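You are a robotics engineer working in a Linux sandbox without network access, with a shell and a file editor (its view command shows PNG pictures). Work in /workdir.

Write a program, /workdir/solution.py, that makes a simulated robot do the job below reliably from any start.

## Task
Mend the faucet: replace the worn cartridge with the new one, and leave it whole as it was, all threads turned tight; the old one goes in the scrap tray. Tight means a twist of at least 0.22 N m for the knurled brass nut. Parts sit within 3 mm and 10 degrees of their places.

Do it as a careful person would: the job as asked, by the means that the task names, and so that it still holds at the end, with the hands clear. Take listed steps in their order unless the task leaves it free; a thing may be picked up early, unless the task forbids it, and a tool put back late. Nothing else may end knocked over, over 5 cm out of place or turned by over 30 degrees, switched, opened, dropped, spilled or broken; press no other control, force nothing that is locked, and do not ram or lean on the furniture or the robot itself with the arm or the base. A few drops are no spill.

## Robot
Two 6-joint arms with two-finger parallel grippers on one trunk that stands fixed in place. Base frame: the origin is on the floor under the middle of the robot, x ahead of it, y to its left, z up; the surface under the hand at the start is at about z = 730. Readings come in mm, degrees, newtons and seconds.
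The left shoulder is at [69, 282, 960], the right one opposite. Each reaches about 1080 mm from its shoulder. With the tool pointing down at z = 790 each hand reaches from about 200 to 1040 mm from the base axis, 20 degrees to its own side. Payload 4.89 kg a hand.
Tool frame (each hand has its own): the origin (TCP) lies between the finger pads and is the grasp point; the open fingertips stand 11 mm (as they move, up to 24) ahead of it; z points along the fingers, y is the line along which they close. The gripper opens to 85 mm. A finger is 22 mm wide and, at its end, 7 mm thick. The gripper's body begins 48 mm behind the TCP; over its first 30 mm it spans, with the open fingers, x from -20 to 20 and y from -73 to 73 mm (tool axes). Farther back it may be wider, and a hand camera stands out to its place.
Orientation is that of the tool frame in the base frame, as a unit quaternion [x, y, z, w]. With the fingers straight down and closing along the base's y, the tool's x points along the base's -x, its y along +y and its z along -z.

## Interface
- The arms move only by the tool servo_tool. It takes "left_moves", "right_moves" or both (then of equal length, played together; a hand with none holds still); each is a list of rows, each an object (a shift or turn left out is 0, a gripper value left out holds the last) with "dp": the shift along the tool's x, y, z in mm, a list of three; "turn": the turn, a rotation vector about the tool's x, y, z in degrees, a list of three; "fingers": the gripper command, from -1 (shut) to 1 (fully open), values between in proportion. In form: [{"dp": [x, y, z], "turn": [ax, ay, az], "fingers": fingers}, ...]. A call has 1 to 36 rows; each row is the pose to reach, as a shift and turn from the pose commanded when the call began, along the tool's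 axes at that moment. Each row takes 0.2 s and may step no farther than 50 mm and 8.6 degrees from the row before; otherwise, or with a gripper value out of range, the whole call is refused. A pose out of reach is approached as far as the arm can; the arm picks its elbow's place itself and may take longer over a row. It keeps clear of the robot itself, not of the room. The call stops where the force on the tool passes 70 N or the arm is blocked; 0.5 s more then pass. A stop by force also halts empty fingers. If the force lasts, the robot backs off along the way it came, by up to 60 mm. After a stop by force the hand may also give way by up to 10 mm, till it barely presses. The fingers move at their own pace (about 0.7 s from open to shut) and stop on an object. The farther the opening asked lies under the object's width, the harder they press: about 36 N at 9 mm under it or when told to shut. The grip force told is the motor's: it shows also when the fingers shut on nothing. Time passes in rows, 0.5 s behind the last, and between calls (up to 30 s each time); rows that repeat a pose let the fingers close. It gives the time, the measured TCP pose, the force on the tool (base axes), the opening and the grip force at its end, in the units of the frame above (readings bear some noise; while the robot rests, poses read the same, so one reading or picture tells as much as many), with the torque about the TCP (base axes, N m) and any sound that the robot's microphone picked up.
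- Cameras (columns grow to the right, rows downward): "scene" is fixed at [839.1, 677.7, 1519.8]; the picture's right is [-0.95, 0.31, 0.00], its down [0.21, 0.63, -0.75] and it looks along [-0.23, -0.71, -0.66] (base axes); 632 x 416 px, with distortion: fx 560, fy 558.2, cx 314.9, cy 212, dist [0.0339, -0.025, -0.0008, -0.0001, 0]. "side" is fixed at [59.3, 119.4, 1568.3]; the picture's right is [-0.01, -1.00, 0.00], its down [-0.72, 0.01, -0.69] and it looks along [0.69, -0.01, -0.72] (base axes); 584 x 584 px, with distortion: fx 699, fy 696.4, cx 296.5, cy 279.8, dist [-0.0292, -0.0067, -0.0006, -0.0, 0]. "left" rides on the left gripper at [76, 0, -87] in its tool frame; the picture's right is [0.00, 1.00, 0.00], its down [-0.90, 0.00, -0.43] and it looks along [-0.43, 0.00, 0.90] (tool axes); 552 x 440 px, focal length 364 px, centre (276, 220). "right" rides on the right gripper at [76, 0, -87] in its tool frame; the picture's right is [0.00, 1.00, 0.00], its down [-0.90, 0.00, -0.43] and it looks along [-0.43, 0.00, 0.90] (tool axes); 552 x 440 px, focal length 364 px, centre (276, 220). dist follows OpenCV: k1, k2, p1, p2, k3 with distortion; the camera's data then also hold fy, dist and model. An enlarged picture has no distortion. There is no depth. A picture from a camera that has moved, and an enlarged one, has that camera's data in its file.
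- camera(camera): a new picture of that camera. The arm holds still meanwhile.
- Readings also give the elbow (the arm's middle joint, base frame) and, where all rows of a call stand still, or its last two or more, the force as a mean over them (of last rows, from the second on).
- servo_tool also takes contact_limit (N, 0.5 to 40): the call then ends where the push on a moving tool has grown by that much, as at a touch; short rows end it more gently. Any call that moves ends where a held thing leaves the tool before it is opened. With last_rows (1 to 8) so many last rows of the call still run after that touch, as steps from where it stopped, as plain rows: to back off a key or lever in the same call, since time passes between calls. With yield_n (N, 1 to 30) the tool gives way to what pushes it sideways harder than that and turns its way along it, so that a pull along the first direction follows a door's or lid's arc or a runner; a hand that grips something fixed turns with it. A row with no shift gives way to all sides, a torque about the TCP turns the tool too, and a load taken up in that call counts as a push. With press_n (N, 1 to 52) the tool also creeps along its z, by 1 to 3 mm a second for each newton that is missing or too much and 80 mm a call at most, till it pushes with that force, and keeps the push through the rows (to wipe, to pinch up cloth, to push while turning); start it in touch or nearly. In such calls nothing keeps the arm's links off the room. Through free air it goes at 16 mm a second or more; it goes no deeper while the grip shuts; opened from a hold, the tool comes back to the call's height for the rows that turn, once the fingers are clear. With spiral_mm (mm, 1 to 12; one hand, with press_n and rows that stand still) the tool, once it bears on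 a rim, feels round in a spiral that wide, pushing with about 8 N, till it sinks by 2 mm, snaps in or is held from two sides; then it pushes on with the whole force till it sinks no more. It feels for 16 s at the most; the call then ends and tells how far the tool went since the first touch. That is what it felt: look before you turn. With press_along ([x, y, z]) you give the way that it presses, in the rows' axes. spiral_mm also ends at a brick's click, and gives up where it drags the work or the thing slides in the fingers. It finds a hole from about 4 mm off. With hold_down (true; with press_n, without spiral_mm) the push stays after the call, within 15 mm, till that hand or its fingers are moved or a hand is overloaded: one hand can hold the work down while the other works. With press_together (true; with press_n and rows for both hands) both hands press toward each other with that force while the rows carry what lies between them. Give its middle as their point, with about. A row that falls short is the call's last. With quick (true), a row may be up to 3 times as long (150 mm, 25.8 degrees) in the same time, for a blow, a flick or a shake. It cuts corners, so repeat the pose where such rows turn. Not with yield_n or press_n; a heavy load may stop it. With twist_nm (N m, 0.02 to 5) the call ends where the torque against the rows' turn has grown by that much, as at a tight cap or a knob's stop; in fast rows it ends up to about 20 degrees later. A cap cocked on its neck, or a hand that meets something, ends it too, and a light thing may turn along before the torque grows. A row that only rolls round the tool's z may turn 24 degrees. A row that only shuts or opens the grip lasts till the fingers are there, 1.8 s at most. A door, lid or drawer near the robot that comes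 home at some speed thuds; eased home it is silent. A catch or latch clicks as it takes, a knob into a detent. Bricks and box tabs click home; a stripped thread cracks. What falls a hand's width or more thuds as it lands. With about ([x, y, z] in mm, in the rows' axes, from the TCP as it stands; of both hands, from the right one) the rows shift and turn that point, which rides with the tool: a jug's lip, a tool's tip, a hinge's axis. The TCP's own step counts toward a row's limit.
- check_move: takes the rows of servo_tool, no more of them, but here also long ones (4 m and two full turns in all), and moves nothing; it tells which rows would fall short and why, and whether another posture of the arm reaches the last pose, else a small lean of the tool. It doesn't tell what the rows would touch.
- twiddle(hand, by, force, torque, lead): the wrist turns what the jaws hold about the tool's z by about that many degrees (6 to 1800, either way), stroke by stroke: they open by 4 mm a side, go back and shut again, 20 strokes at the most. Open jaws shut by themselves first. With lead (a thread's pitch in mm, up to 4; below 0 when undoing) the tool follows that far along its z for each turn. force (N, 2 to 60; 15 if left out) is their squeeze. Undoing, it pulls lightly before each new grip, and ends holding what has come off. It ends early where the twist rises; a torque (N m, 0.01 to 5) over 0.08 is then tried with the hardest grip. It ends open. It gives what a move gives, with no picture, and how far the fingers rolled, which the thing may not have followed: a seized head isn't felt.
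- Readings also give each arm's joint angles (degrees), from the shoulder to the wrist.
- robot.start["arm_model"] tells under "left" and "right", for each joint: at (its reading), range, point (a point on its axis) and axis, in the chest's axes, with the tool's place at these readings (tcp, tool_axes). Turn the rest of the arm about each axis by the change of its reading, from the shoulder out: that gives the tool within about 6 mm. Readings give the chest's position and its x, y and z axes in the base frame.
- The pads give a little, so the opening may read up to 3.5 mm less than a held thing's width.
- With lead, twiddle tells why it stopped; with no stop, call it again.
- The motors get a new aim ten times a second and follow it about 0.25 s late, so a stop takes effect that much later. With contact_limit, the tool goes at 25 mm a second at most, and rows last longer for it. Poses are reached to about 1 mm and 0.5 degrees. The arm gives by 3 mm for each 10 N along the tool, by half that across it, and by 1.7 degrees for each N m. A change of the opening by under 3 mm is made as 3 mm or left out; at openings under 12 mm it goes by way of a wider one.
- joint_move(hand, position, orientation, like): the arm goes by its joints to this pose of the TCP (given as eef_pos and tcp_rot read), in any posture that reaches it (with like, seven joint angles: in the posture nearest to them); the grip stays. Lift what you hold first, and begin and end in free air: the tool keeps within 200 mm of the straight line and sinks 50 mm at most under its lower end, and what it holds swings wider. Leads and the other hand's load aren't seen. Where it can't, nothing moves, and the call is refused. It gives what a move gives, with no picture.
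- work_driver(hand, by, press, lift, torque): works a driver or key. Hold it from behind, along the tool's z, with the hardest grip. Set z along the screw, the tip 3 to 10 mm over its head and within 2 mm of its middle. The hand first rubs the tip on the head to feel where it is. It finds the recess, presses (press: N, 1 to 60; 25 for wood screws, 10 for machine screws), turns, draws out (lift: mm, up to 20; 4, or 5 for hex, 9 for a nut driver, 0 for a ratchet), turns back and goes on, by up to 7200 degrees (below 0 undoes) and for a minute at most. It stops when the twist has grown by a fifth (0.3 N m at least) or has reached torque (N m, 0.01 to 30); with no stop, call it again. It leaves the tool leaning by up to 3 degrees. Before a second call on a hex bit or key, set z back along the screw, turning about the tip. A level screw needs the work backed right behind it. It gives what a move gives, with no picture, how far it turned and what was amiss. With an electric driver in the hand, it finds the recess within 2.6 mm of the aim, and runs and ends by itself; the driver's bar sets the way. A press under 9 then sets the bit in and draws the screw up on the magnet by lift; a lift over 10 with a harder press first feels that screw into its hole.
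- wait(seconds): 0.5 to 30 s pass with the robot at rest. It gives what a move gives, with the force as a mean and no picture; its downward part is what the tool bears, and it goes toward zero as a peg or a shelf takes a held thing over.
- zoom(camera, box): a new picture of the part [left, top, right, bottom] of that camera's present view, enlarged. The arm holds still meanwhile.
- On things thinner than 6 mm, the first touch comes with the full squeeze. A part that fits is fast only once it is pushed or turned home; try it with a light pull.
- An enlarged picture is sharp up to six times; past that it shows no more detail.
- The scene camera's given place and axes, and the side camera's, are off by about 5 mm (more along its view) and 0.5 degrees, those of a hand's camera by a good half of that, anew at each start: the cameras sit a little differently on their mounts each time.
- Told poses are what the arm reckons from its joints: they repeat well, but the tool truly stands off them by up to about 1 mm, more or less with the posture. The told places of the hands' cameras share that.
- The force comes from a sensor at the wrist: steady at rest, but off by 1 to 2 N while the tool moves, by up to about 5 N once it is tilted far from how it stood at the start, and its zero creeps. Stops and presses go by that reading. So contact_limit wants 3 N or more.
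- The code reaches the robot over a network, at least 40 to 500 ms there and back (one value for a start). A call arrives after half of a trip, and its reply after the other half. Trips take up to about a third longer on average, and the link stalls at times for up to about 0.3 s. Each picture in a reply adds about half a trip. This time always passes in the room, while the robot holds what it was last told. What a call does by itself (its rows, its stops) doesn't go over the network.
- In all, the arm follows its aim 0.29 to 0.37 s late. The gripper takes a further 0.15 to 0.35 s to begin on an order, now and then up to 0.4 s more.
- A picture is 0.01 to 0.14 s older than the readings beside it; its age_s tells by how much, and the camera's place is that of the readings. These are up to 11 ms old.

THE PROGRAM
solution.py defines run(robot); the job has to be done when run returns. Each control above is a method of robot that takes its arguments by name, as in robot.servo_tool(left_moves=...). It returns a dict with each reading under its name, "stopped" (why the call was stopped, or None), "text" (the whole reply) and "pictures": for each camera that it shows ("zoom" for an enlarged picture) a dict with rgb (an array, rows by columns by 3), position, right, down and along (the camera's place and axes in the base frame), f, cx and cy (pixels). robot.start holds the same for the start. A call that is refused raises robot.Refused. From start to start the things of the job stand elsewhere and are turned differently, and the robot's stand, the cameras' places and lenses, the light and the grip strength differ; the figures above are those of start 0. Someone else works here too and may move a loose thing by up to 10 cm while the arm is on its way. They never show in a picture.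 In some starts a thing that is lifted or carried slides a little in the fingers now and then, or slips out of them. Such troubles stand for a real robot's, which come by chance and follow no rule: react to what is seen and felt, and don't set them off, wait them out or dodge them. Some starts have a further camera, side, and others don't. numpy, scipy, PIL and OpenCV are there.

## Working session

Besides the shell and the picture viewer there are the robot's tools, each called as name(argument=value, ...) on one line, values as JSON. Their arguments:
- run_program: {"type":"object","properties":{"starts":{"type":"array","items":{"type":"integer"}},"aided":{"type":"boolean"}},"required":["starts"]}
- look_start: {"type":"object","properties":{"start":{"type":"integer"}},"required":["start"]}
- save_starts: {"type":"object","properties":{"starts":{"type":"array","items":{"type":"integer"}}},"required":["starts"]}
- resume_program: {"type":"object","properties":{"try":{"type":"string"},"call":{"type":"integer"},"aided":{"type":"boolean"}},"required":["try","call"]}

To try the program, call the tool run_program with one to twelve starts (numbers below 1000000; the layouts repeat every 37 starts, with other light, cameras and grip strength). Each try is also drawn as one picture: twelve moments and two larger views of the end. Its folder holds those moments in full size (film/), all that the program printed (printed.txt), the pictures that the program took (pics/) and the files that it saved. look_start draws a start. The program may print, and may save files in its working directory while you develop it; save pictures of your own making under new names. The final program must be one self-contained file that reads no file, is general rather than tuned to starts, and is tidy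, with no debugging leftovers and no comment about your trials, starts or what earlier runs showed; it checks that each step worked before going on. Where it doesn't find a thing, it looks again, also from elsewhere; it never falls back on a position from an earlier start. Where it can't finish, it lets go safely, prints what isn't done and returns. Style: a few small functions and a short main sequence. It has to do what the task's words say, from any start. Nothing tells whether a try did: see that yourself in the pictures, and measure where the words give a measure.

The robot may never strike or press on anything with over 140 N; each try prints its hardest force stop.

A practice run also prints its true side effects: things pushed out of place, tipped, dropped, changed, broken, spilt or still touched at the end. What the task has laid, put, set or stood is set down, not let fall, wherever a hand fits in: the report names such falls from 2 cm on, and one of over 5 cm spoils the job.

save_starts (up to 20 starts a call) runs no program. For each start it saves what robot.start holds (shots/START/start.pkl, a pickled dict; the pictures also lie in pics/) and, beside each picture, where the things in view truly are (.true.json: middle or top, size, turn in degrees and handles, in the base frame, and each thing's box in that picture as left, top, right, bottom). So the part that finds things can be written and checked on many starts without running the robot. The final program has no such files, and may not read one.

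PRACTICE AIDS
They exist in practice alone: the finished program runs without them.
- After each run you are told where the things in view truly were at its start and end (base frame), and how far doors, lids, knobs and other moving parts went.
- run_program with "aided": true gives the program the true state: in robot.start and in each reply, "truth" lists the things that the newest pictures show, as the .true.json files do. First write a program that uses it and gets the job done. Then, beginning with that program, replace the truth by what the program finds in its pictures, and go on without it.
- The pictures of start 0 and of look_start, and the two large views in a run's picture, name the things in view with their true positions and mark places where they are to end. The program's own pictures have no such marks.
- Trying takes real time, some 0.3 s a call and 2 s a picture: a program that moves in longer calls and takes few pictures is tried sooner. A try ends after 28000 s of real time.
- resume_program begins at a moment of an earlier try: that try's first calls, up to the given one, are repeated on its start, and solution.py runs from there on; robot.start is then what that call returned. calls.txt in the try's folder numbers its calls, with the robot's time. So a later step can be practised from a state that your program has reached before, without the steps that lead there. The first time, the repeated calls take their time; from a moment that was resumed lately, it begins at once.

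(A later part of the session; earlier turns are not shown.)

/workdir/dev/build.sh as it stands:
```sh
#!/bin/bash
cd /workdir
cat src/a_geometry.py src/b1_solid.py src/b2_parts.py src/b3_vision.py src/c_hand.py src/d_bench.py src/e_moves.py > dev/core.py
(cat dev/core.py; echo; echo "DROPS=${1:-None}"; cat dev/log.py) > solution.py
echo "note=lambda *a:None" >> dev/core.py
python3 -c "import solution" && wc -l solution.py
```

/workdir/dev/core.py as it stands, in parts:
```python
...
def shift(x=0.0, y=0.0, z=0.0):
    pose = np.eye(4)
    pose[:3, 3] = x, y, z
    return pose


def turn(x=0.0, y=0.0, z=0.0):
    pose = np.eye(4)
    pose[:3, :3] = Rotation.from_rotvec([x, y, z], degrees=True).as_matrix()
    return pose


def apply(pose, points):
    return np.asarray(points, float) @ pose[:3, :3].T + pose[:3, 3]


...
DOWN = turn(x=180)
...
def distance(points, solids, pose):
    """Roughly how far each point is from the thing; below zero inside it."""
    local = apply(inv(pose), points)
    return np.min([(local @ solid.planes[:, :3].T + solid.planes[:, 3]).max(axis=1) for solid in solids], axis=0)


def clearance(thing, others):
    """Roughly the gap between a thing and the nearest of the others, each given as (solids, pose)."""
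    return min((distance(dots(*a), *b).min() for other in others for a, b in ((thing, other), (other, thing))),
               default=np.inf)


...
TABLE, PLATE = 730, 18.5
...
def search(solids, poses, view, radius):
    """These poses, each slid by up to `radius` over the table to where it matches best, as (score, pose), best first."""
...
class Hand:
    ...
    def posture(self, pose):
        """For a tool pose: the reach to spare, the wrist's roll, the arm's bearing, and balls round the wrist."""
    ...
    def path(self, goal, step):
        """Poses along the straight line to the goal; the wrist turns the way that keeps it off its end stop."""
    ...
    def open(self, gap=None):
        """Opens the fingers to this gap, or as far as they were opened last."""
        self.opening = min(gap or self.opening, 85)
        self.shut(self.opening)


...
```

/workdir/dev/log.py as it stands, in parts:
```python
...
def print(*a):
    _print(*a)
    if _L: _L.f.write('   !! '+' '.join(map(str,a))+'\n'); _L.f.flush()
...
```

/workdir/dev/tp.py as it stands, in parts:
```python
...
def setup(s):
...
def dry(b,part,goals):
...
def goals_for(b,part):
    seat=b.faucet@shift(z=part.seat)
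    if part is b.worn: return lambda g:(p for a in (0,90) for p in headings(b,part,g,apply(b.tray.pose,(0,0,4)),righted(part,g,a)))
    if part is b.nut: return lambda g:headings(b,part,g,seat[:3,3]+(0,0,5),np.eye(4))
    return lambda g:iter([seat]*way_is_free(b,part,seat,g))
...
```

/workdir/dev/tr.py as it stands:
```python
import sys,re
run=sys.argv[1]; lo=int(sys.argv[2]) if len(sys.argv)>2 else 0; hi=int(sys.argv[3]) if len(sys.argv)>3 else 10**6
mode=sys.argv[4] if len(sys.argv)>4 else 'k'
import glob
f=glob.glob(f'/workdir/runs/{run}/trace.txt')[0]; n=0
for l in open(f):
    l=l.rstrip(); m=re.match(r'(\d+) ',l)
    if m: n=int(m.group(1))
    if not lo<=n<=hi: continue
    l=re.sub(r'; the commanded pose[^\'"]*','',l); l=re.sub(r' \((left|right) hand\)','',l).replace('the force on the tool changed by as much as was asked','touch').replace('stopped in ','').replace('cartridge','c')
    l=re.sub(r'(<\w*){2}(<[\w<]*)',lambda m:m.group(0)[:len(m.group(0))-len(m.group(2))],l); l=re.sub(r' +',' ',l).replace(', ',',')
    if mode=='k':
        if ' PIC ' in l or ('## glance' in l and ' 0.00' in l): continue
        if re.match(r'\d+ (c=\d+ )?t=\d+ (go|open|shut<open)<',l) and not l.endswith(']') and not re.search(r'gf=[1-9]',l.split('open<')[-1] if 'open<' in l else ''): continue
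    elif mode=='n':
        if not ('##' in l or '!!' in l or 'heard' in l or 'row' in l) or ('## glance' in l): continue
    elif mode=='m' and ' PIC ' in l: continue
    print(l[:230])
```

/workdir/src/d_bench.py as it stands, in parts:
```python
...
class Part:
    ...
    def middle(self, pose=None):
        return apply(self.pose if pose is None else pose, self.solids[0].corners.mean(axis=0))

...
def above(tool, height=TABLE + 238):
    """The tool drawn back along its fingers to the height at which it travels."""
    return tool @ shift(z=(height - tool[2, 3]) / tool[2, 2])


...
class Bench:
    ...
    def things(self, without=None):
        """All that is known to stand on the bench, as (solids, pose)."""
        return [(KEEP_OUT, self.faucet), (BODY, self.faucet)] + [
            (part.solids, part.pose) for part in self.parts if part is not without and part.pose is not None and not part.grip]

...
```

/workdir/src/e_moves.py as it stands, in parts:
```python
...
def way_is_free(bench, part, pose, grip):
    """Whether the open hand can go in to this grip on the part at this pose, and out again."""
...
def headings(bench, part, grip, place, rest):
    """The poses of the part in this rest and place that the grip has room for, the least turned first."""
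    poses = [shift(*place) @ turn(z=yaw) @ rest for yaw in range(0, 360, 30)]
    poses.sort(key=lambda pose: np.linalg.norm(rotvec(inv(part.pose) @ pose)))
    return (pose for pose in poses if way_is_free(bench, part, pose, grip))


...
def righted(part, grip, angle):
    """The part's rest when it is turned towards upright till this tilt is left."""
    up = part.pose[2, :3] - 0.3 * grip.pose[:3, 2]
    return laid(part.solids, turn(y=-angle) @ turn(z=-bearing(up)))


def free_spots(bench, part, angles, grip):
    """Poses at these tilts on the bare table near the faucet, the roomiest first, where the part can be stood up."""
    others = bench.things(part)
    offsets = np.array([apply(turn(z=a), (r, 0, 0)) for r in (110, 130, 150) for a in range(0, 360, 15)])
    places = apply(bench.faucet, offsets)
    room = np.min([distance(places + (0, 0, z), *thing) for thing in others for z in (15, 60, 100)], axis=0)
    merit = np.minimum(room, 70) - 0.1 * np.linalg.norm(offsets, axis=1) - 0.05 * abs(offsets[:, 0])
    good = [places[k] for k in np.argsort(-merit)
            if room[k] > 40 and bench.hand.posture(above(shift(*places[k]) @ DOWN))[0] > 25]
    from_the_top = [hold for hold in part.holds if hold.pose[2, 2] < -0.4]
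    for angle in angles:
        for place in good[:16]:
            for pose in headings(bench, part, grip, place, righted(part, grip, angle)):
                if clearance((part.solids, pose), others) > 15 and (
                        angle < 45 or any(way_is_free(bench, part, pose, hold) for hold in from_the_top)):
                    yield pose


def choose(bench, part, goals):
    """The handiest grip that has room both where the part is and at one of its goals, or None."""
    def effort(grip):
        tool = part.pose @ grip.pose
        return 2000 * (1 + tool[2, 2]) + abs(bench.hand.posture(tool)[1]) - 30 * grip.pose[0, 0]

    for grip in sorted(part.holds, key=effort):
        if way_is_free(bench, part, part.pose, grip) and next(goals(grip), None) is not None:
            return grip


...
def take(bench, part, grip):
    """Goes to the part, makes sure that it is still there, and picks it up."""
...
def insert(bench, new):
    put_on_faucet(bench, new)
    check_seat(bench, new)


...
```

```bash
cd /workdir && python3 - <<'E'
def sub(f,a,b,n=1):
    s=open(f).read(); assert s.count(a)>=1,(f,a); open(f,'w').write(s.replace(a,b,n))
s=open('src/e_moves.py').read()
a=s.index('def free_spots'); b=s.index('def choose')
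s=s[:a]+'''def free_spots(bench, part, angles, grip):
    """Poses at these tilts on the bare table near the faucet, the roomiest first, where the part is easy to take."""
    others = bench.things(part)
    offsets = np.array([apply(turn(z=a), (r, 0, 0)) for r in (110, 130, 150, 190) for a in range(0, 360, 15)])
    places = apply(bench.faucet, offsets)
    room = np.min([distance(places + (0, 0, z), *thing) for thing in others for z in (15, 60, 100)], axis=0)
    merit = np.minimum(room, 70) - 0.2 * np.linalg.norm(offsets, axis=1) - 0.05 * abs(offsets[:, 0])
    good = [places[k] for k in np.argsort(-merit) if room[k] > 40 and offsets[k, 0] < 151
            and bench.hand.posture(above(shift(*places[k]) @ DOWN))[0] > 25]
    for angle in angles:
        easy = [hold for hold in part.holds if (hold.pose[2, 2] < -0.4 if angle else hold.pitch == 0)]
        for place in good:
            for pose in headings(bench, part, grip, place, righted(part, grip, angle)):
                if clearance((part.solids, pose), others) > 15 and any(way_is_free(bench, part, pose, h) for h in easy):
                    yield pose


'''+s[b:]
open('src/e_moves.py','w').write(s)
E
cat > dev/tq.py <<'E'
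# planner coverage for tumbled parts
from tp import *
seed=int(sys.argv[1]); rng=np.random.default_rng(seed); names=sys.argv[3:] or ['new','nut','handle']; tally={}
for it in range(int(sys.argv[2])):
    s=int(rng.integers(36)); b=setup(s); nm=names[it%len(names)]; part=getattr(b,nm)
    for p in (b.handle,b.nut): dry(b,p,partial(free_spots,b,p,[0]))
    b.worn.pose=b.tray.pose@shift(z=4)
    if nm in('nut','handle'): b.new.pose=b.faucet@shift(z=76)
    if nm=='handle': b.nut.pose=b.faucet@shift(z=87)
    k=int(rng.integers(1,len(part.rests)))
    while True:
        xy=rng.uniform((-180,-220),(180,220)); z=PLATE if abs(xy).max()<50 else 0
        part.pose=b.faucet@shift(*xy,z)@turn(z=rng.uniform(0,360))@part.rests[k]@turn(z=rng.uniform(60,300) if nm=='new' else 0)
        if clearance((part.solids,part.pose),b.things(part))>-0.3: break
    c=clearance((part.solids,part.pose),b.things(part)); sp=b.hand.posture(above(shift(*part.middle())@DOWN))[0]
    t0=time.time(); out=dry(b,part,goals_for(b,part)); ok=out[-1] not in('NONE','LOOP'); tally.setdefault((nm,k),[]).append(ok)
    if not ok or time.time()-t0>20: print(s,nm,k,xy.round(),f'c={c:.0f} sp={sp:.0f}',*out,f'{time.time()-t0:.0f}s',flush=True)
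print({k:f'{sum(v)}/{len(v)}' for k,v in tally.items()})
E
dev/build.sh; cd dev; python3 tp.py 5 7 9; (timeout 500 python3 tq.py 1 60 new > o1.txt 2>&1 & timeout 500 python3 tq.py 2 40 nut handle > o2.txt 2>&1; wait; cat o1.txt o2.txt)
```

```text
1169 solution.py
5 r 48/0>126,34,t0 NONE | 9/0 | 35/25 9/0 | 54/0 | 48/0 29.7s
7 l 48/0>34,-126,t0 54/0>126,34,t0 | 9/0 9/-10 | 9/20 9/0 | 54/0 | 48/0 0.6s
9 l 48/0>34,-126,t0 54/0>126,34,t0 | 9/0 9/-10 | 9/10 9/0 | 54/0 | 48/0 0.7s
18 new 1 [-170.  112.] c=9 sp=-99 NONE 0s
10 new 1 [ -80. -149.] c=23 sp=-26 NONE 0s
27 new 1 [-166.   13.] c=13 sp=114 NONE 0s
5 new 1 [-177.   64.] c=33 sp=200 NONE 0s
10 new 1 [-126.   -8.] c=22 sp=83 NONE 0s
20 new 1 [-171.   76.] c=14 sp=241 NONE 0s
21 new 1 [139.  71.] c=41 sp=159 NONE 0s
7 new 1 [-45. -81.] c=7 sp=-22 NONE 0s
20 new 1 [-178. -105.] c=5 sp=172 NONE 0s
27 new 1 [-103. -162.] c=9 sp=11 NONE 0s
3 new 1 [-174.   -3.] c=31 sp=39 NONE 0s
30 new 1 [-174.  -86.] c=21 sp=-5 NONE 0s
5 new 1 [ 37. -93.] c=22 sp=-22 NONE 0s
4 new 1 [-85. -93.] c=1 sp=-72 NONE 0s
23 new 1 [-124.  -50.] c=11 sp=3 NONE 0s
7 new 1 [-139.  -15.] c=19 sp=-91 NONE 0s
12 new 1 [-160.  -50.] c=20 sp=225 NONE 0s
14 new 1 [-156. -197.] c=58 sp=-44 NONE 0s
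2 new 1 [-163. -190.] c=24 sp=285 NONE 0s
35 new 1 [-103.  123.] c=9 sp=-30 NONE 0s
5 new 1 [  59. -149.] c=53 sp=-79 NONE 0s
34 new 1 [-82. -94.] c=7 sp=266 NONE 0s
29 new 1 [-119.   50.] c=7 sp=91 NONE 0s
1 new 1 [-131.   25.] c=35 sp=77 NONE 0s
{('new', 1): '36/60'}
12 handle 3 [  82. -137.] c=52 sp=191 NONE 0s
13 handle 2 [-113.  -68.] c=19 sp=-53 NONE 0s
8 handle 2 [  70. -173.] c=68 sp=213 NONE 10s
21 handle 3 [ 69. -71.] c=3 sp=10 NONE 0s
20 handle 2 [143. 147.] c=57 sp=106 NONE 12s
13 handle 1 [-118. -140.] c=13 sp=-121 NONE 0s
5 nut 1 [-173.  147.] c=35 sp=270 54/45>-90,162,t25 NONE 20s
10 handle 2 [-98.  83.] c=22 sp=172 NONE 6s
3 nut 1 [-175.  -89.] c=44 sp=21 NONE 0s
22 handle 4 [-19. -80.] c=6 sp=46 NONE 0s
27 handle 2 [ 41. -94.] c=16 sp=130 NONE 0s
16 nut 2 [-159. -128.] c=49 sp=-16 NONE 0s
34 handle 4 [-157. -139.] c=53 sp=209 NONE 0s
21 handle 4 [ 168. -201.] c=46 sp=-83 NONE 0s
22 nut 2 [ -76. -174.] c=12 sp=-39 NONE 0s
0 handle 4 [  62. -130.] c=49 sp=181 NONE 0s
5 handle 4 [  71. -182.] c=49 sp=-113 NONE 0s
13 handle 3 [166.  93.] c=91 sp=156 NONE 0s
13 nut 2 [ -84. -106.] c=26 sp=-79 NONE 0s
16 handle 2 [149. 104.] c=50 sp=261 NONE 11s
15 handle 4 [-175.  127.] c=34 sp=-6 NONE 0s
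26 handle 3 [-111.  -12.] c=12 sp=97 NONE 0s
2 handle 2 [-176.  173.] c=33 sp=232 NONE 0s
5 nut 1 [-125.  -30.] c=13 sp=100 NONE 0s
29 handle 4 [167. 215.] c=62 sp=200 NONE 0s
{('nut', 1): '8/11', ('handle', 3): '0/4', ('handle', 2): '0/7', ('nut', 2): '6/9', ('handle', 1): '1/2', ('handle', 4): '0/7'}
```

```bash
cd /workdir && dev/build.sh "dict(park=.5,unscrew=.6,scrap=.7,insert=.8,screw_on=.8,push_on=1)"
```

```text
1169 solution.py
```

run_program(starts=[3,4,5,6,14,15,16,17], aided=true)

```text
start 3: the program ran to its end; ended at 1534 s after 500 calls; force stops 0; side effects: none; picture: runs/015_start3/film.png
truly, at the start (base frame, mm): new cartridge middle [800.0, 106.0, 765.0], turned -148.0 degrees; knurled brass nut middle [615.0, 35.0, 831.0], turned -135.0 degrees; faucet handle middle [642.0, 8.0, 874.0], turned -135.0 degrees; scrap tray top [575.0, -126.0, 734.0], turned -104.0 degrees; blue breaker middle [739.0, 343.0, 764.0], turned -133.0 degrees; white breaker middle [779.0, 383.0, 764.0], turned -136.0 degrees; faucet leaflet middle [850.0, -191.0, 987.0], turned -135.0 degrees; blue breaker middle [817.0, 265.0, 764.0], turned -135.0 degrees; red breaker middle [820.0, 424.0, 764.0], turned -137.0 degrees; red breaker middle [857.0, 305.0, 764.0], turned -135.0 degrees; white breaker middle [898.0, 346.0, 764.0], turned -133.0 degrees; red breaker middle [894.0, 187.0, 764.0], turned -137.0 degrees; blue breaker middle [930.0, 223.0, 764.0], turned -134.0 degrees; wide green breaker middle [972.0, 265.0, 764.0], turned -136.0 degrees; long brass ground bar middle [926.0, 488.0, 742.0], turned -135.0 degrees; scrap tray middle [575.0, -126.0, 745.0], turned -104.0 degrees
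truly, at the end (base frame, mm): new cartridge middle [614.0, 36.0, 841.0], turned -135.0 degrees; knurled brass nut middle [503.0, 102.0, 757.0], turned 122.0 degrees; faucet handle middle [701.0, 115.0, 758.0], turned -150.0 degrees; worn cartridge middle [574.0, -125.0, 769.0], turned -147.0 degrees; scrap tray top [575.0, -126.0, 734.0], turned -104.0 degrees; faucet leaflet middle [850.0, -191.0, 987.0], turned -135.0 degrees; red breaker middle [894.0, 187.0, 764.0], turned -137.0 degrees; blue breaker middle [817.0, 265.0, 764.0], turned -135.0 degrees; blue breaker middle [930.0, 223.0, 764.0], turned -134.0 degrees; red breaker middle [857.0, 305.0, 764.0], turned -135.0 degrees; scrap tray middle [575.0, -126.0, 745.0], turned -104.0 degrees; blue breaker middle [739.0, 343.0, 764.0], turned -133.0 degrees; wide green breaker middle [972.0, 265.0, 764.0], turned -136.0 degrees; white breaker middle [898.0, 346.0, 764.0], turned -133.0 degrees; white breaker middle [779.0, 383.0, 764.0], turned -136.0 degrees; red breaker middle [820.0, 424.0, 764.0], turned -137.0 degrees
truly, parts that move: spare battery catch slides from 0 (shut) to 4 (open) mm: -0 at the start, -0 to -0 on the way, -0 at the end
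A mishap: a move was stopped: stopped in row 12 (left hand): the held thing left the tool; the commanded pose is now the measured one.
A mishap: a move was stopped: SABOTAGE: the held thing left the tool.
A mishap: a move was stopped: SABOTAGE: the held thing left the tool.
A mishap: a move was stopped: SABOTAGE: the held thing left the tool.
A mishap: the nut is nowhere to be seen.
A mishap: the nut is nowhere to be seen.
A mishap: the nut is nowhere to be seen.
A mishap: the nut is nowhere to be seen.
A mishap: the nut is nowhere to be seen.
Stopped: the work on the nut failed again and again. Not done: screw the nut tight, press the handle on.

start 4: the program ran to its end; ended at 423 s after 193 calls; force stops 0; side effects: none; picture: runs/015_start4/film.png
truly, at the start (base frame, mm): new cartridge middle [973.0, 12.0, 765.0], turned -85.0 degrees; knurled brass nut middle [810.0, 40.0, 831.0], turned -180.0 degrees; faucet handle middle [810.0, 2.0, 874.0], turned -180.0 degrees; scrap tray top [651.0, 43.0, 734.0], turned -161.0 degrees; faucet leaflet middle [810.0, -284.0, 987.0], turned -180.0 degrees; scrap tray middle [651.0, 43.0, 745.0], turned -161.0 degrees; battery charger middle [730.0, -530.0, 826.0], turned 90.0 degrees; spare battery catch middle [890.0, -480.0, 830.0], slid to -0.0 (shut 0.0, open 4.0)
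truly, at the end (base frame, mm): new cartridge middle [878.0, 28.0, 755.0], turned -69.0 degrees; knurled brass nut middle [733.0, -89.0, 744.0], turned 15.0 degrees; faucet handle middle [764.0, 131.0, 758.0], turned 156.0 degrees; worn cartridge middle [648.0, 43.0, 769.0], turned -180.0 degrees; scrap tray top [651.0, 43.0, 734.0], turned -161.0 degrees; scrap tray middle [651.0, 43.0, 745.0], turned -161.0 degrees; blue breaker middle [1115.0, 60.0, 764.0], turned -180.0 degrees; faucet leaflet middle [810.0, -284.0, 987.0], turned -180.0 degrees; red breaker middle [1115.0, -50.0, 764.0], turned 178.0 degrees; blue breaker middle [1115.0, 170.0, 764.0], turned -178.0 degrees; red breaker middle [1172.0, 60.0, 764.0], turned -180.0 degrees; blue breaker middle [1165.0, -50.0, 764.0], turned -179.0 degrees; white breaker middle [1172.0, 170.0, 764.0], turned 179.0 degrees; white breaker middle [1230.0, 60.0, 764.0], turned -178.0 degrees; wide green breaker middle [1225.0, -50.0, 764.0], turned 179.0 degrees; red breaker middle [1230.0, 170.0, 764.0], turned 178.0 degrees
truly, parts that move: spare battery catch slides from 0 (shut) to 4 (open) mm: -0 at the start, -0 to -0 on the way, -0 at the end
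A mishap: a move was stopped: SABOTAGE: the held thing left the tool.
A mishap: a move was stopped: SABOTAGE: the held thing left the tool.
A mishap: the new cartridge cannot be gripped where it lies.
A mishap: the new cartridge cannot be gripped where it lies.
A mishap: the new cartridge cannot be gripped where it lies.
A mishap: the new cartridge cannot be gripped where it lies.
A mishap: the new cartridge cannot be gripped where it lies.
Stopped: the work on the new cartridge failed again and again. Not done: put the new cartridge in, screw the nut tight, press the handle on.

start 5: the program ran to its end; ended at 714 s after 252 calls; force stops 0; side effects: none; picture: runs/015_start5/film.png
truly, at the start (base frame, mm): new cartridge middle [903.0, -85.0, 765.0], turned -168.0 degrees; knurled brass nut middle [760.0, -10.0, 831.0], turned -180.0 degrees; faucet handle middle [760.0, -48.0, 874.0], turned -180.0 degrees; scrap tray top [897.0, 40.0, 734.0], turned -6.0 degrees; faucet leaflet middle [755.0, -334.0, 987.0], turned 179.0 degrees
truly, at the end (base frame, mm): new cartridge middle [903.0, -85.0, 765.0], turned -168.0 degrees; knurled brass nut middle [632.0, -9.0, 744.0], turned -60.0 degrees; faucet handle middle [562.0, 150.0, 748.0], turned -138.0 degrees; worn cartridge middle [759.0, -27.0, 851.0], turned 173.0 degrees; scrap tray top [897.0, 40.0, 734.0], turned -6.0 degrees; scrap tray middle [897.0, 40.0, 745.0], turned -6.0 degrees; blue breaker middle [1065.0, 10.0, 764.0], turned -180.0 degrees; faucet leaflet middle [755.0, -334.0, 987.0], turned 179.0 degrees; red breaker middle [1065.0, -100.0, 764.0], turned 178.0 degrees; blue breaker middle [1065.0, 120.0, 764.0], turned -178.0 degrees; red breaker middle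 [1122.0, 10.0, 764.0], turned -180.0 degrees; blue breaker middle [1115.0, -100.0, 764.0], turned -179.0 degrees; white breaker middle [1122.0, 120.0, 764.0], turned 179.0 degrees; white breaker middle [1180.0, 10.0, 764.0], turned -178.0 degrees; wide green breaker middle [1175.0, -100.0, 764.0], turned 179.0 degrees; red breaker middle [1180.0, 120.0, 764.0], turned 178.0 degrees
A mishap: a move was stopped: SABOTAGE: the held thing left the tool.
A mishap: a move was stopped: SABOTAGE: the held thing left the tool.
A mishap: a move was stopped: SABOTAGE: the held thing left the tool.
A mishap: the worn cartridge is not where it was.
A mishap: the worn cartridge is not where it was.
A mishap: the worn cartridge is not where it was.
A mishap: the worn cartridge is not where it was.
A mishap: the worn cartridge is not where it was.
Stopped: the work on the worn cartridge failed again and again. Not done: put the worn cartridge in the tray, put the new cartridge in, screw the nut tight, press the handle on.

start 6: the program ran to its end; ended at 362 s after 168 calls; force stops 0; side effects: none; picture: runs/015_start6/film.png
truly, at the start (base frame, mm): new cartridge middle [422.0, 659.0, 765.0], turned -92.0 degrees; knurled brass nut middle [510.0, 510.0, 831.0], turned -90.0 degrees; faucet handle middle [548.0, 510.0, 874.0], turned -90.0 degrees; scrap tray top [579.0, 358.0, 734.0], turned -90.0 degrees; scrap tray middle [579.0, 358.0, 745.0], turned -90.0 degrees; faucet leaflet middle [834.0, 510.0, 987.0], turned -90.0 degrees; blue breaker middle [490.0, 815.0, 764.0], turned -90.0 degrees; blue breaker middle [380.0, 815.0, 764.0], turned -88.0 degrees; red breaker middle [600.0, 815.0, 764.0], turned -92.0 degrees
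truly, at the end (base frame, mm): new cartridge middle [448.0, 636.0, 746.0], turned -171.0 degrees; knurled brass nut middle [386.0, 475.0, 744.0], turned 63.0 degrees; faucet handle middle [547.0, 640.0, 758.0], turned -91.0 degrees; blue breaker middle [490.0, 815.0, 764.0], turned -90.0 degrees; blue breaker middle [380.0, 815.0, 764.0], turned -88.0 degrees; red breaker middle [600.0, 815.0, 764.0], turned -92.0 degrees; red breaker middle [490.0, 872.0, 764.0], turned -90.0 degrees; white breaker middle [380.0, 872.0, 764.0], turned -91.0 degrees; blue breaker middle [600.0, 865.0, 764.0], turned -89.0 degrees; scrap tray middle [579.0, 358.0, 745.0], turned -90.0 degrees; white breaker middle [490.0, 930.0, 764.0], turned -88.0 degrees; faucet leaflet middle [834.0, 510.0, 987.0], turned -90.0 degrees; red breaker middle [380.0, 930.0, 764.0], turned -92.0 degrees; wide green breaker middle [600.0, 925.0, 764.0], turned -91.0 degrees
A mishap: a move was stopped: SABOTAGE: the held thing left the tool.
A mishap: the new cartridge cannot be gripped where it lies.
A mishap: the new cartridge cannot be gripped where it lies.
A mishap: the new cartridge cannot be gripped where it lies.
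A mishap: the new cartridge cannot be gripped where it lies.
A mishap: the new cartridge cannot be gripped where it lies.
Stopped: the work on the new cartridge failed again and again. Not done: put the new cartridge in, screw the nut tight, press the handle on.

start 14: the program ran to its end; ended at 813 s after 351 calls; force stops 0; side effects: none; picture: runs/015_start14/film.png
truly, at the start (base frame, mm): new cartridge middle [835.0, 60.0, 765.0], turned 42.0 degrees; knurled brass nut middle [660.0, 90.0, 831.0], turned -180.0 degrees; faucet handle middle [660.0, 52.0, 874.0], turned -180.0 degrees; scrap tray top [527.0, 6.0, 734.0], turned 168.0 degrees; faucet leaflet middle [660.0, -234.0, 987.0], turned -180.0 degrees; scrap tray middle [527.0, 6.0, 745.0], turned 168.0 degrees; battery charger middle [580.0, -480.0, 826.0], turned 90.0 degrees
truly, at the end (base frame, mm): new cartridge middle [660.0, 92.0, 841.0], turned 179.0 degrees; knurled brass nut middle [499.0, 193.0, 757.0], turned -59.0 degrees; faucet handle middle [608.0, 183.0, 758.0], turned 150.0 degrees; worn cartridge middle [525.0, 9.0, 769.0], turned -179.0 degrees; scrap tray top [527.0, 6.0, 734.0], turned 168.0 degrees; scrap tray middle [527.0, 6.0, 745.0], turned 168.0 degrees; faucet leaflet middle [660.0, -234.0, 987.0], turned -180.0 degrees; battery charger middle [580.0, -480.0, 826.0], turned 90.0 degrees
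A mishap: a move was stopped: stopped in row 2 (left hand): the held thing left the tool; the commanded pose is now the measured one.
A mishap: a move was stopped: SABOTAGE: the held thing left the tool.
A mishap: a move was stopped: SABOTAGE: the held thing left the tool.
A mishap: a move was stopped: SABOTAGE: the held thing left the tool.
A mishap: the nut is not where it was.
A mishap: the nut is not where it was.
A mishap: the nut is not where it was.
A mishap: a move was stopped: out of reach.
A mishap: a move was stopped: out of reach.
Stopped: a move was stopped: out of reach. Not done: screw the nut tight, press the handle on.

start 15: the program ran to its end; ended at 2051 s after 433 calls; force stops 0; side effects: faucet handle on the floor; picture: runs/015_start15/film.png
truly, at the start (base frame, mm): new cartridge middle [855.0, 144.0, 765.0], turned 171.0 degrees; knurled brass nut middle [721.0, 71.0, 831.0], turned -135.0 degrees; faucet handle middle [748.0, 44.0, 874.0], turned -135.0 degrees; scrap tray top [574.0, -2.0, 734.0], turned -123.0 degrees; blue breaker middle [845.0, 378.0, 764.0], turned -133.0 degrees; white breaker middle [885.0, 419.0, 764.0], turned -136.0 degrees; faucet leaflet middle [950.0, -158.0, 987.0], turned -135.0 degrees; red breaker middle [926.0, 460.0, 764.0], turned -137.0 degrees; scrap tray middle [574.0, -2.0, 745.0], turned -123.0 degrees; blue breaker middle [923.0, 301.0, 764.0], turned -135.0 degrees; red breaker middle [963.0, 341.0, 764.0], turned -135.0 degrees
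truly, at the end (base frame, mm): new cartridge middle [855.0, 144.0, 765.0], turned 171.0 degrees; knurled brass nut middle [721.0, 71.0, 831.0], turned -135.0 degrees; faucet handle middle [98.0, 266.0, 28.0], turned 36.0 degrees; worn cartridge middle [720.0, 72.0, 841.0], turned -135.0 degrees; scrap tray top [574.0, -2.0, 734.0], turned -123.0 degrees; faucet leaflet middle [950.0, -158.0, 987.0], turned -135.0 degrees; scrap tray middle [574.0, -2.0, 745.0], turned -123.0 degrees; red breaker middle [1001.0, 223.0, 764.0], turned -137.0 degrees; blue breaker middle [923.0, 301.0, 764.0], turned -135.0 degrees; blue breaker middle [1036.0, 258.0, 764.0], turned -134.0 degrees; blue breaker middle [845.0, 378.0, 764.0], turned -133.0 degrees
truly, parts that move: spare battery catch slides from 0 (shut) to 4 (open) mm: -0 at the start, -0 to -0 on the way, -0 at the end
A mishap: a move was stopped: SABOTAGE: the held thing left the tool.
A mishap: the handle is nowhere to be seen.
A mishap: the handle is nowhere to be seen.
A mishap: the handle is nowhere to be seen.
A mishap: the handle is nowhere to be seen.
A mishap: the handle is nowhere to be seen.
Stopped: the work on the handle failed again and again. Not done: take the handle off, unscrew the nut, put the worn cartridge in the tray, put the new cartridge in, screw the nut tight, press the handle on.

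start 16: the program ran to its end; ended at 852 s after 358 calls; force stops 0; side effects: none; picture: runs/015_start16/film.png
truly, at the start (base frame, mm): new cartridge middle [738.0, 39.0, 765.0], turned 31.0 degrees; knurled brass nut middle [686.0, -35.0, 831.0], turned -135.0 degrees; faucet handle middle [713.0, -62.0, 874.0], turned -135.0 degrees; scrap tray top [576.0, -131.0, 734.0], turned -170.0 degrees; scrap tray middle [576.0, -131.0, 745.0], turned -170.0 degrees; faucet leaflet middle [902.0, -274.0, 987.0], turned -135.0 degrees; blue breaker middle [810.0, 272.0, 764.0], turned -133.0 degrees
truly, at the end (base frame, mm): new cartridge middle [685.0, -35.0, 841.0], turned -135.0 degrees; knurled brass nut middle [646.0, 110.0, 744.0], turned 11.0 degrees; faucet handle middle [595.0, 87.0, 758.0], turned -85.0 degrees; worn cartridge middle [575.0, -130.0, 769.0], turned -150.0 degrees; scrap tray top [576.0, -131.0, 734.0], turned -170.0 degrees; blue breaker middle [810.0, 272.0, 764.0], turned -133.0 degrees; blue breaker middle [887.0, 194.0, 764.0], turned -135.0 degrees; scrap tray middle [576.0, -131.0, 745.0], turned -170.0 degrees; white breaker middle [850.0, 313.0, 764.0], turned -136.0 degrees; red breaker middle [928.0, 235.0, 764.0], turned -135.0 degrees; red breaker middle [965.0, 117.0, 764.0], turned -137.0 degrees; red breaker middle [891.0, 354.0, 764.0], turned -137.0 degrees; blue breaker middle [1001.0, 152.0, 764.0], turned -134.0 degrees; white breaker middle [969.0, 276.0, 764.0], turned -133.0 degrees
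A mishap: a move was stopped: SABOTAGE: the held thing left the tool.
A mishap: a move was stopped: SABOTAGE: the held thing left the tool.
A mishap: a move was stopped: SABOTAGE: the held thing left the tool.
A mishap: the nut is not where it was.
A mishap: the nut is not where it was.
A mishap: the nut is not where it was.
A mishap: the nut is not where it was.
A mishap: the nut is not where it was.
A mishap: the nut is not where it was.
Stopped: the work on the nut failed again and again. Not done: screw the nut tight, press the handle on.

start 17: the program ran to its end; ended at 957 s after 382 calls; force stops 0; side effects: faucet handle was dropped, not set down; faucet nut was dropped, not set down; picture: runs/015_start17/film.png
truly, at the start (base frame, mm): new cartridge middle [695.0, 14.0, 765.0], turned -145.0 degrees; knurled brass nut middle [544.0, 35.0, 831.0], turned -135.0 degrees; faucet handle middle [571.0, 8.0, 874.0], turned -135.0 degrees; scrap tray top [415.0, -31.0, 734.0], turned -160.0 degrees; faucet leaflet middle [773.0, -193.0, 987.0], turned -135.0 degrees; scrap tray middle [415.0, -31.0, 745.0], turned -160.0 degrees; blue breaker middle [668.0, 343.0, 764.0], turned -133.0 degrees; blue breaker middle [746.0, 265.0, 764.0], turned -135.0 degrees; white breaker middle [709.0, 383.0, 764.0], turned -136.0 degrees
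truly, at the end (base frame, mm): new cartridge middle [543.0, 37.0, 841.0], turned -135.0 degrees; knurled brass nut middle [544.0, 35.0, 831.0], turned 166.0 degrees; faucet handle middle [796.0, 120.0, 758.0], turned -149.0 degrees; worn cartridge middle [414.0, -30.0, 769.0], turned -120.0 degrees; scrap tray top [415.0, -31.0, 734.0], turned -160.0 degrees; red breaker middle [824.0, 187.0, 764.0], turned -137.0 degrees; blue breaker middle [859.0, 223.0, 764.0], turned -134.0 degrees; blue breaker middle [746.0, 265.0, 764.0], turned -135.0 degrees; red breaker middle [786.0, 305.0, 764.0], turned -135.0 degrees; wide green breaker middle [902.0, 265.0, 764.0], turned -136.0 degrees; white breaker middle [827.0, 346.0, 764.0], turned -133.0 degrees; blue breaker middle [668.0, 343.0, 764.0], turned -133.0 degrees; white breaker middle [709.0, 383.0, 764.0], turned -136.0 degrees; faucet leaflet middle [773.0, -193.0, 987.0], turned -135.0 degrees; red breaker middle [750.0, 424.0, 764.0], turned -137.0 degrees; battery charger cord middle [1085.0, 18.0, 737.0]
truly, parts that move: spare battery catch slides from 0 (shut) to 4 (open) mm: -0 at the start, -0 to -0 on the way, -0 at the end
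A mishap: a move was stopped: SABOTAGE: the held thing left the tool.
A mishap: a move was stopped: SABOTAGE: the held thing left the tool.
A mishap: the new cartridge is not where it was.
A mishap: a move was stopped: SABOTAGE: the held thing left the tool.
A mishap: the nut cannot be gripped where it lies.
A mishap: the nut cannot be gripped where it lies.
A mishap: the nut cannot be gripped where it lies.
A mishap: the handle cannot be gripped where it lies.
A mishap: the handle cannot be gripped where it lies.
A mishap: the handle cannot be gripped where it lies.
A mishap: the handle cannot be gripped where it lies.
A mishap: the handle cannot be gripped where it lies.
A mishap: the handle cannot be gripped where it lies.
Stopped: the work on the handle failed again and again. Not done: press the handle on.
```

```bash
cd /workdir && cat > dev/drops.py <<'E'
# after each loss of a part: where it truly lay, and what the program found
import sys,re,glob,pickle,numpy as np
sys.path.insert(0,'/workdir/dev')
NM={'handle':'faucet handle','nut':'knurled brass nut','worn':'worn cartridge','new':'new cartridge'}
for run in sorted(sum((glob.glob(f'/workdir/runs/{a}') for a in sys.argv[1:]),[])):
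    L=open(run+'/trace.txt').read().split('\n'); m=[l for l in L if '## faucet faucet' in l][-1]
    fx,fy=map(float,re.search(r'p=\[ *(\S+) +(\S+)',m).groups()); fa=np.radians(float(re.search(r'yaw=(\S+)',m).group(1)))
    loc=lambda x,y:(round(np.cos(fa)*(x-fx)+np.sin(fa)*(y-fy)),round(-np.sin(fa)*(x-fx)+np.cos(fa)*(y-fy)))
    print('==',run.split('/')[-1])
    for i,l in enumerate(L):
        if '!!' in l and 'left the tool' in l:
            p=eval(re.search(r'p=(\[.*?\])',L[i-1]).group(1)); st=re.search(r't=\d+ (\S+)',L[i-1]).group(1); out=f"{L[i-1].split()[0]} {'sab' if 'SAB' in l else 'REAL'} {st.split('<')[1]} at {loc(*p[:2])} z{p[2]-730:.0f}:"; n=0; tr=None
            for k in L[i+1:]:
                if '!!' in k: out+=' -> '+k.split('mishap:')[-1][:44]; break
                g=re.search(r'## (sighted|find|confirm|grip) (\w+)\D*([-\d.]+)(.*)',k)
                if g and n<7:
                    t=re.search(r'TRUE (\[.*?\]) (\S+) t(\d+)',k); n+=1
                    if t and (t.group(0)!=tr) and n<4: c=eval(t.group(1)); out+=f" [{g.group(2)} true {loc(*c[:2])} z{c[2]-730:.0f} t{t.group(3)}]"; tr=t.group(0)
                    tl=re.search(r'tilt=(\S+)',k); out+=f" {g.group(1)[0]}{g.group(3)}"+(f"/t{float(tl.group(1)):.0f}" if tl and g.group(1)=='find' else '')
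            print(out)
E
python3 dev/drops.py '015*'
```

```text
== 015_start14
82 REAL lift at (0, 0) z184: [nut true (0, 1) z106 t0] s0.83 f0.80/t0 ->  a move was stopped: SABOTAGE: the held thin
103 sab set_down at (56, -96) z184: [nut true (0, 1) z106 t0] s0.81 f0.81/t0 [nut true (74, -130) z14 t0] c0.65 g0.00 c0.92 c0.68 c0.69 ->  a move was stopped: SABOTAGE: the held thin
162 sab put_on_faucet at (-21, -125) z197: [new true (21, -191) z16 t90] s0.66 f0.88/t91 g90.00 c0.90 s0.71 f0.84/t90 g45.00 ->  a move was stopped: SABOTAGE: the held thin
251 sab put_on_faucet at (20, -34) z185: [nut true (51, -63) z26 t147] s0.43 f0.62/t3 g0.00 c0.47 ->  the nut is not where it was.
== 015_start15
43 sab set_down at (126, 33) z181: [handle true (580, 301) z-702 t0] s0.50 f0.38/t176 s0.48 f0.43/t94 s0.39 f0.33/t93 s0.38 ->  the handle is nowhere to be seen.
== 015_start16
38 sab lift at (0, 0) z182: [handle true (-39, 2) z145 t0] s0.73 f0.75/t0 g0.00 c0.77 c0.84 c0.60 g0.00 ->  a move was stopped: SABOTAGE: the held thin
116 sab lift at (0, 0) z197: [worn true (0, 0) z111 t0] s0.72 f0.45/t5 s0.42 f0.05/t92 s0.34 f0.88/t0 g0.00 ->  a move was stopped: SABOTAGE: the held thin
167 sab put_on_faucet at (16, -80) z197: [new true (62, -99) z19 t90] s0.63 f0.84/t90 g90.00 c0.85 s0.68 f0.81/t90 g45.00 ->  the nut is not where it was.
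== 015_start17
40 sab set_down at (0, -130) z182: [handle true (-118, -237) z28 t0] s0.69 f0.78/t0 ->  a move was stopped: SABOTAGE: the held thin
86 sab set_down at (0, -130) z185: [nut true (-178, -140) z27 t90] s0.30 s0.33 f0.04/t89 s0.26 s0.23 s0.38 f0.14/t92 ->  the new cartridge is not where it was.
181 sab lift at (-117, -119) z200: [nut true (-178, -141) z57 t90] s0.80 f0.60/t180 ->  the nut cannot be gripped where it lies.
== 015_start3
82 REAL lift at (0, 0) z151: [nut true (-1, 1) z106 t0] s0.70 f0.78/t0 [nut true (123, 33) z14 t0] c0.69 g0.00 c0.84 ->  a move was stopped: SABOTAGE: the held thin
122 sab set_down at (-81, 134) z197: [worn true (-24, 48) z54 t0] s0.70 f0.88/t0 g0.00 c0.90 c0.60 c0.75 g0.00 ->  a move was stopped: SABOTAGE: the held thin
160 sab lift at (-81, -181) z196: [new true (-83, -187) z35 t0] s0.62 f0.77/t0 g0.00 c0.78 c0.90 g0.00 c0.81 ->  a move was stopped: SABOTAGE: the held thin
196 sab lift at (124, 33) z185: [nut true (124, 33) z31 t0] s0.72 f0.59/t180 g135.00 c0.70 s0.60 f0.35/t174 s0.33 ->  the nut is nowhere to be seen.
== 015_start4
39 sab lift at (0, 0) z181: [handle true (-36, -3) z145 t0] s0.84 f0.82/t0 g0.00 c0.87 c0.91 c0.60 g0.00 ->  a move was stopped: SABOTAGE: the held thin
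142 sab set_down at (70, -68) z154: [new true (-9, -68) z25 t73] s0.58 f0.89/t73 ->  the new cartridge cannot be gripped where i
== 015_start5
40 sab set_down at (0, 130) z181: [handle true (160, 199) z18 t172] s0.47 f0.34/t90 s0.48 f0.15/t34 s0.49 f0.35/t89 s0.61 ->  a move was stopped: SABOTAGE: the held thin
103 sab lift at (0, 0) z184: [nut true (2, -4) z111 t18] s0.41 f0.52/t4 [nut true (2, 128) z14 t0] c0.51 g0.00 c0.90 ->  a move was stopped: SABOTAGE: the held thin
141 sab set_down at (113, 31) z196: [worn true (-15, 1) z121 t61] s0.60 f0.59/t0 g25.00 c0.40 ->  the worn cartridge is not where it was.
== 015_start6
118 sab put_on_faucet at (4, -8) z196: [new true (63, -127) z16 t90] s0.71 f0.77/t90 ->  the new cartridge cannot be gripped where i
```

```bash
cd /workdir && python3 dev/tr.py 015_start17 178 345 n | grep -v sighted | cut -c1-165 | head -50
```

```text
 !! A mishap: a move was stopped: SABOTAGE: the held thing left the tool.
 ## find nut 0.60 p=[764.3 87.4 757.2] yaw=137.7 tilt=179.8 TRUE [771.0,9.0,787.0] 62 t90
 !! A mishap: the nut cannot be gripped where it lies.
 ## find nut 0.56 p=[764.3 87.4 757.9] yaw=4.2 tilt=179.9 TRUE [771.0,9.0,787.0] 62 t90
 !! A mishap: the nut cannot be gripped where it lies.
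 ## find nut 0.56 p=[764.3 87.5 758.5] yaw=104.3 tilt=179.7 TRUE [771.0,9.0,787.0] 62 t90
 !! A mishap: the nut cannot be gripped where it lies.
 ## find nut 0.55 p=[764.2 87.2 757.7] yaw=-28.1 tilt=179.9 TRUE [771.0,9.0,787.0] 62 t90
 ## grip nut 135.00 p=[759.5 78.4 753.6] yaw=61.8 tilt=45.0 TRUE [771.0,9.0,787.0] 62 t90
 ## confirm nut 0.61 p=[764.3 87.9 757.7] yaw=-30.2 tilt=179.9 TRUE [771.0,9.0,787.0] 62 t90
 ## measure nut 0.76 p=[568.2 298.7 918.3] yaw=-31.2 tilt=86.8 d=[-0.14 0.28 -0.96] r=[ 0.03 -3.39 1.84] TRUE [560.0,287.0,919.0] 60 t90
236 c=261 t=638 feel<set_down<fetch l p=[484.9,156.7,766.8] F=[-0.2,0.6,1.8] Tz=0.06 gap=53.7 gf=38.3 q7=-126.8 ["row 15: touch's line,as far along as t"]
 ## find nut 0.41 p=[489.5 132.6 757. ] yaw=-137.8 tilt=89.2 TRUE [484.0,149.0,757.0] 62 t90
 ## find nut 0.63 p=[491.5 161.6 756.8] yaw=-20.9 tilt=90.1 TRUE [484.0,149.0,757.0] 62 t90
 ## grip nut 45.00 p=[479.9 140.7 766.6] yaw=62.5 tilt=45.1 TRUE [484.0,149.0,757.0] 62 t90
 ## confirm nut 0.84 p=[491.4 162.3 756.8] yaw=-20.9 tilt=90.1 TRUE [484.0,149.0,757.0] 62 t90
 ## measure nut 0.81 p=[636.6 283.6 892.2] yaw=-88.5 tilt=1.6 d=[-4.03 0.82 2.16] r=[-0. 1.43 -0.84] TRUE [636.0,286.0,907.0] 75 t0
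267 c=291 t=731 feel<set_down<fetch l p=[636.0,141.5,752.3] F=[-0.9,0.5,1.5] Tz=0.11 gap=52.5 gf=38.7 q7=-94.5 ["row 15: touch's line,as far along as t"]
 ## find nut 0.66 p=[636.9 130.9 728.9] yaw=-160.3 tilt=0.5 TRUE [636.0,131.0,744.0] 74 t0
 ## grip nut 0.00 p=[636.7 131. 754. ] yaw=169.7 tilt=0.0 TRUE [636.0,131.0,744.0] 74 t0
 ## confirm nut 0.72 p=[636.3 131.3 730. ] yaw=-155.8 tilt=0.0 TRUE [636.0,131.0,744.0] 74 t0
 ## measure nut 0.80 p=[547.2 36. 888.4] yaw=-150.3 tilt=0.9 d=[-1.14 0.6 1.67] r=[-0.03 -0.84 0.34] TRUE [545.0,36.0,904.0] 80 t0
 ## lowered nut -1.59 p=[545.2 35.7 820.4] yaw=-149.9 tilt=0.2 TRUE [544.0,35.0,836.0] 79 t0
318 c=295 t=839 roll<screw_on l p=[544.7,35.0,840.7] F=[0.1,1.2,0.2] Tz=-0.59 gap=52.5 gf=20.4 q7=-1.0 ['row 15: the torque grew by the amount asked']
 ## confirm nut 0.75 p=[545.6 36.1 815. ] yaw=135.3 tilt=0.0 TRUE [544.0,35.0,831.0] 76 t0
 ## seat nut 1.00 p=[545.6 36.1 815. ] yaw=135.3 tilt=0.0 d=[ 0.07 -0.59 -2.04] r=[0. 0. 0.3] TRUE [544.0,35.0,831.0] 76 t0
 !! A mishap: the handle cannot be gripped where it lies.
 ## find handle 0.79 p=[777.7 153. 730.4] yaw=120.5 tilt=0.2 TRUE [796.0,120.0,758.0] 121 t0
 !! A mishap: the handle cannot be gripped where it lies.
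```

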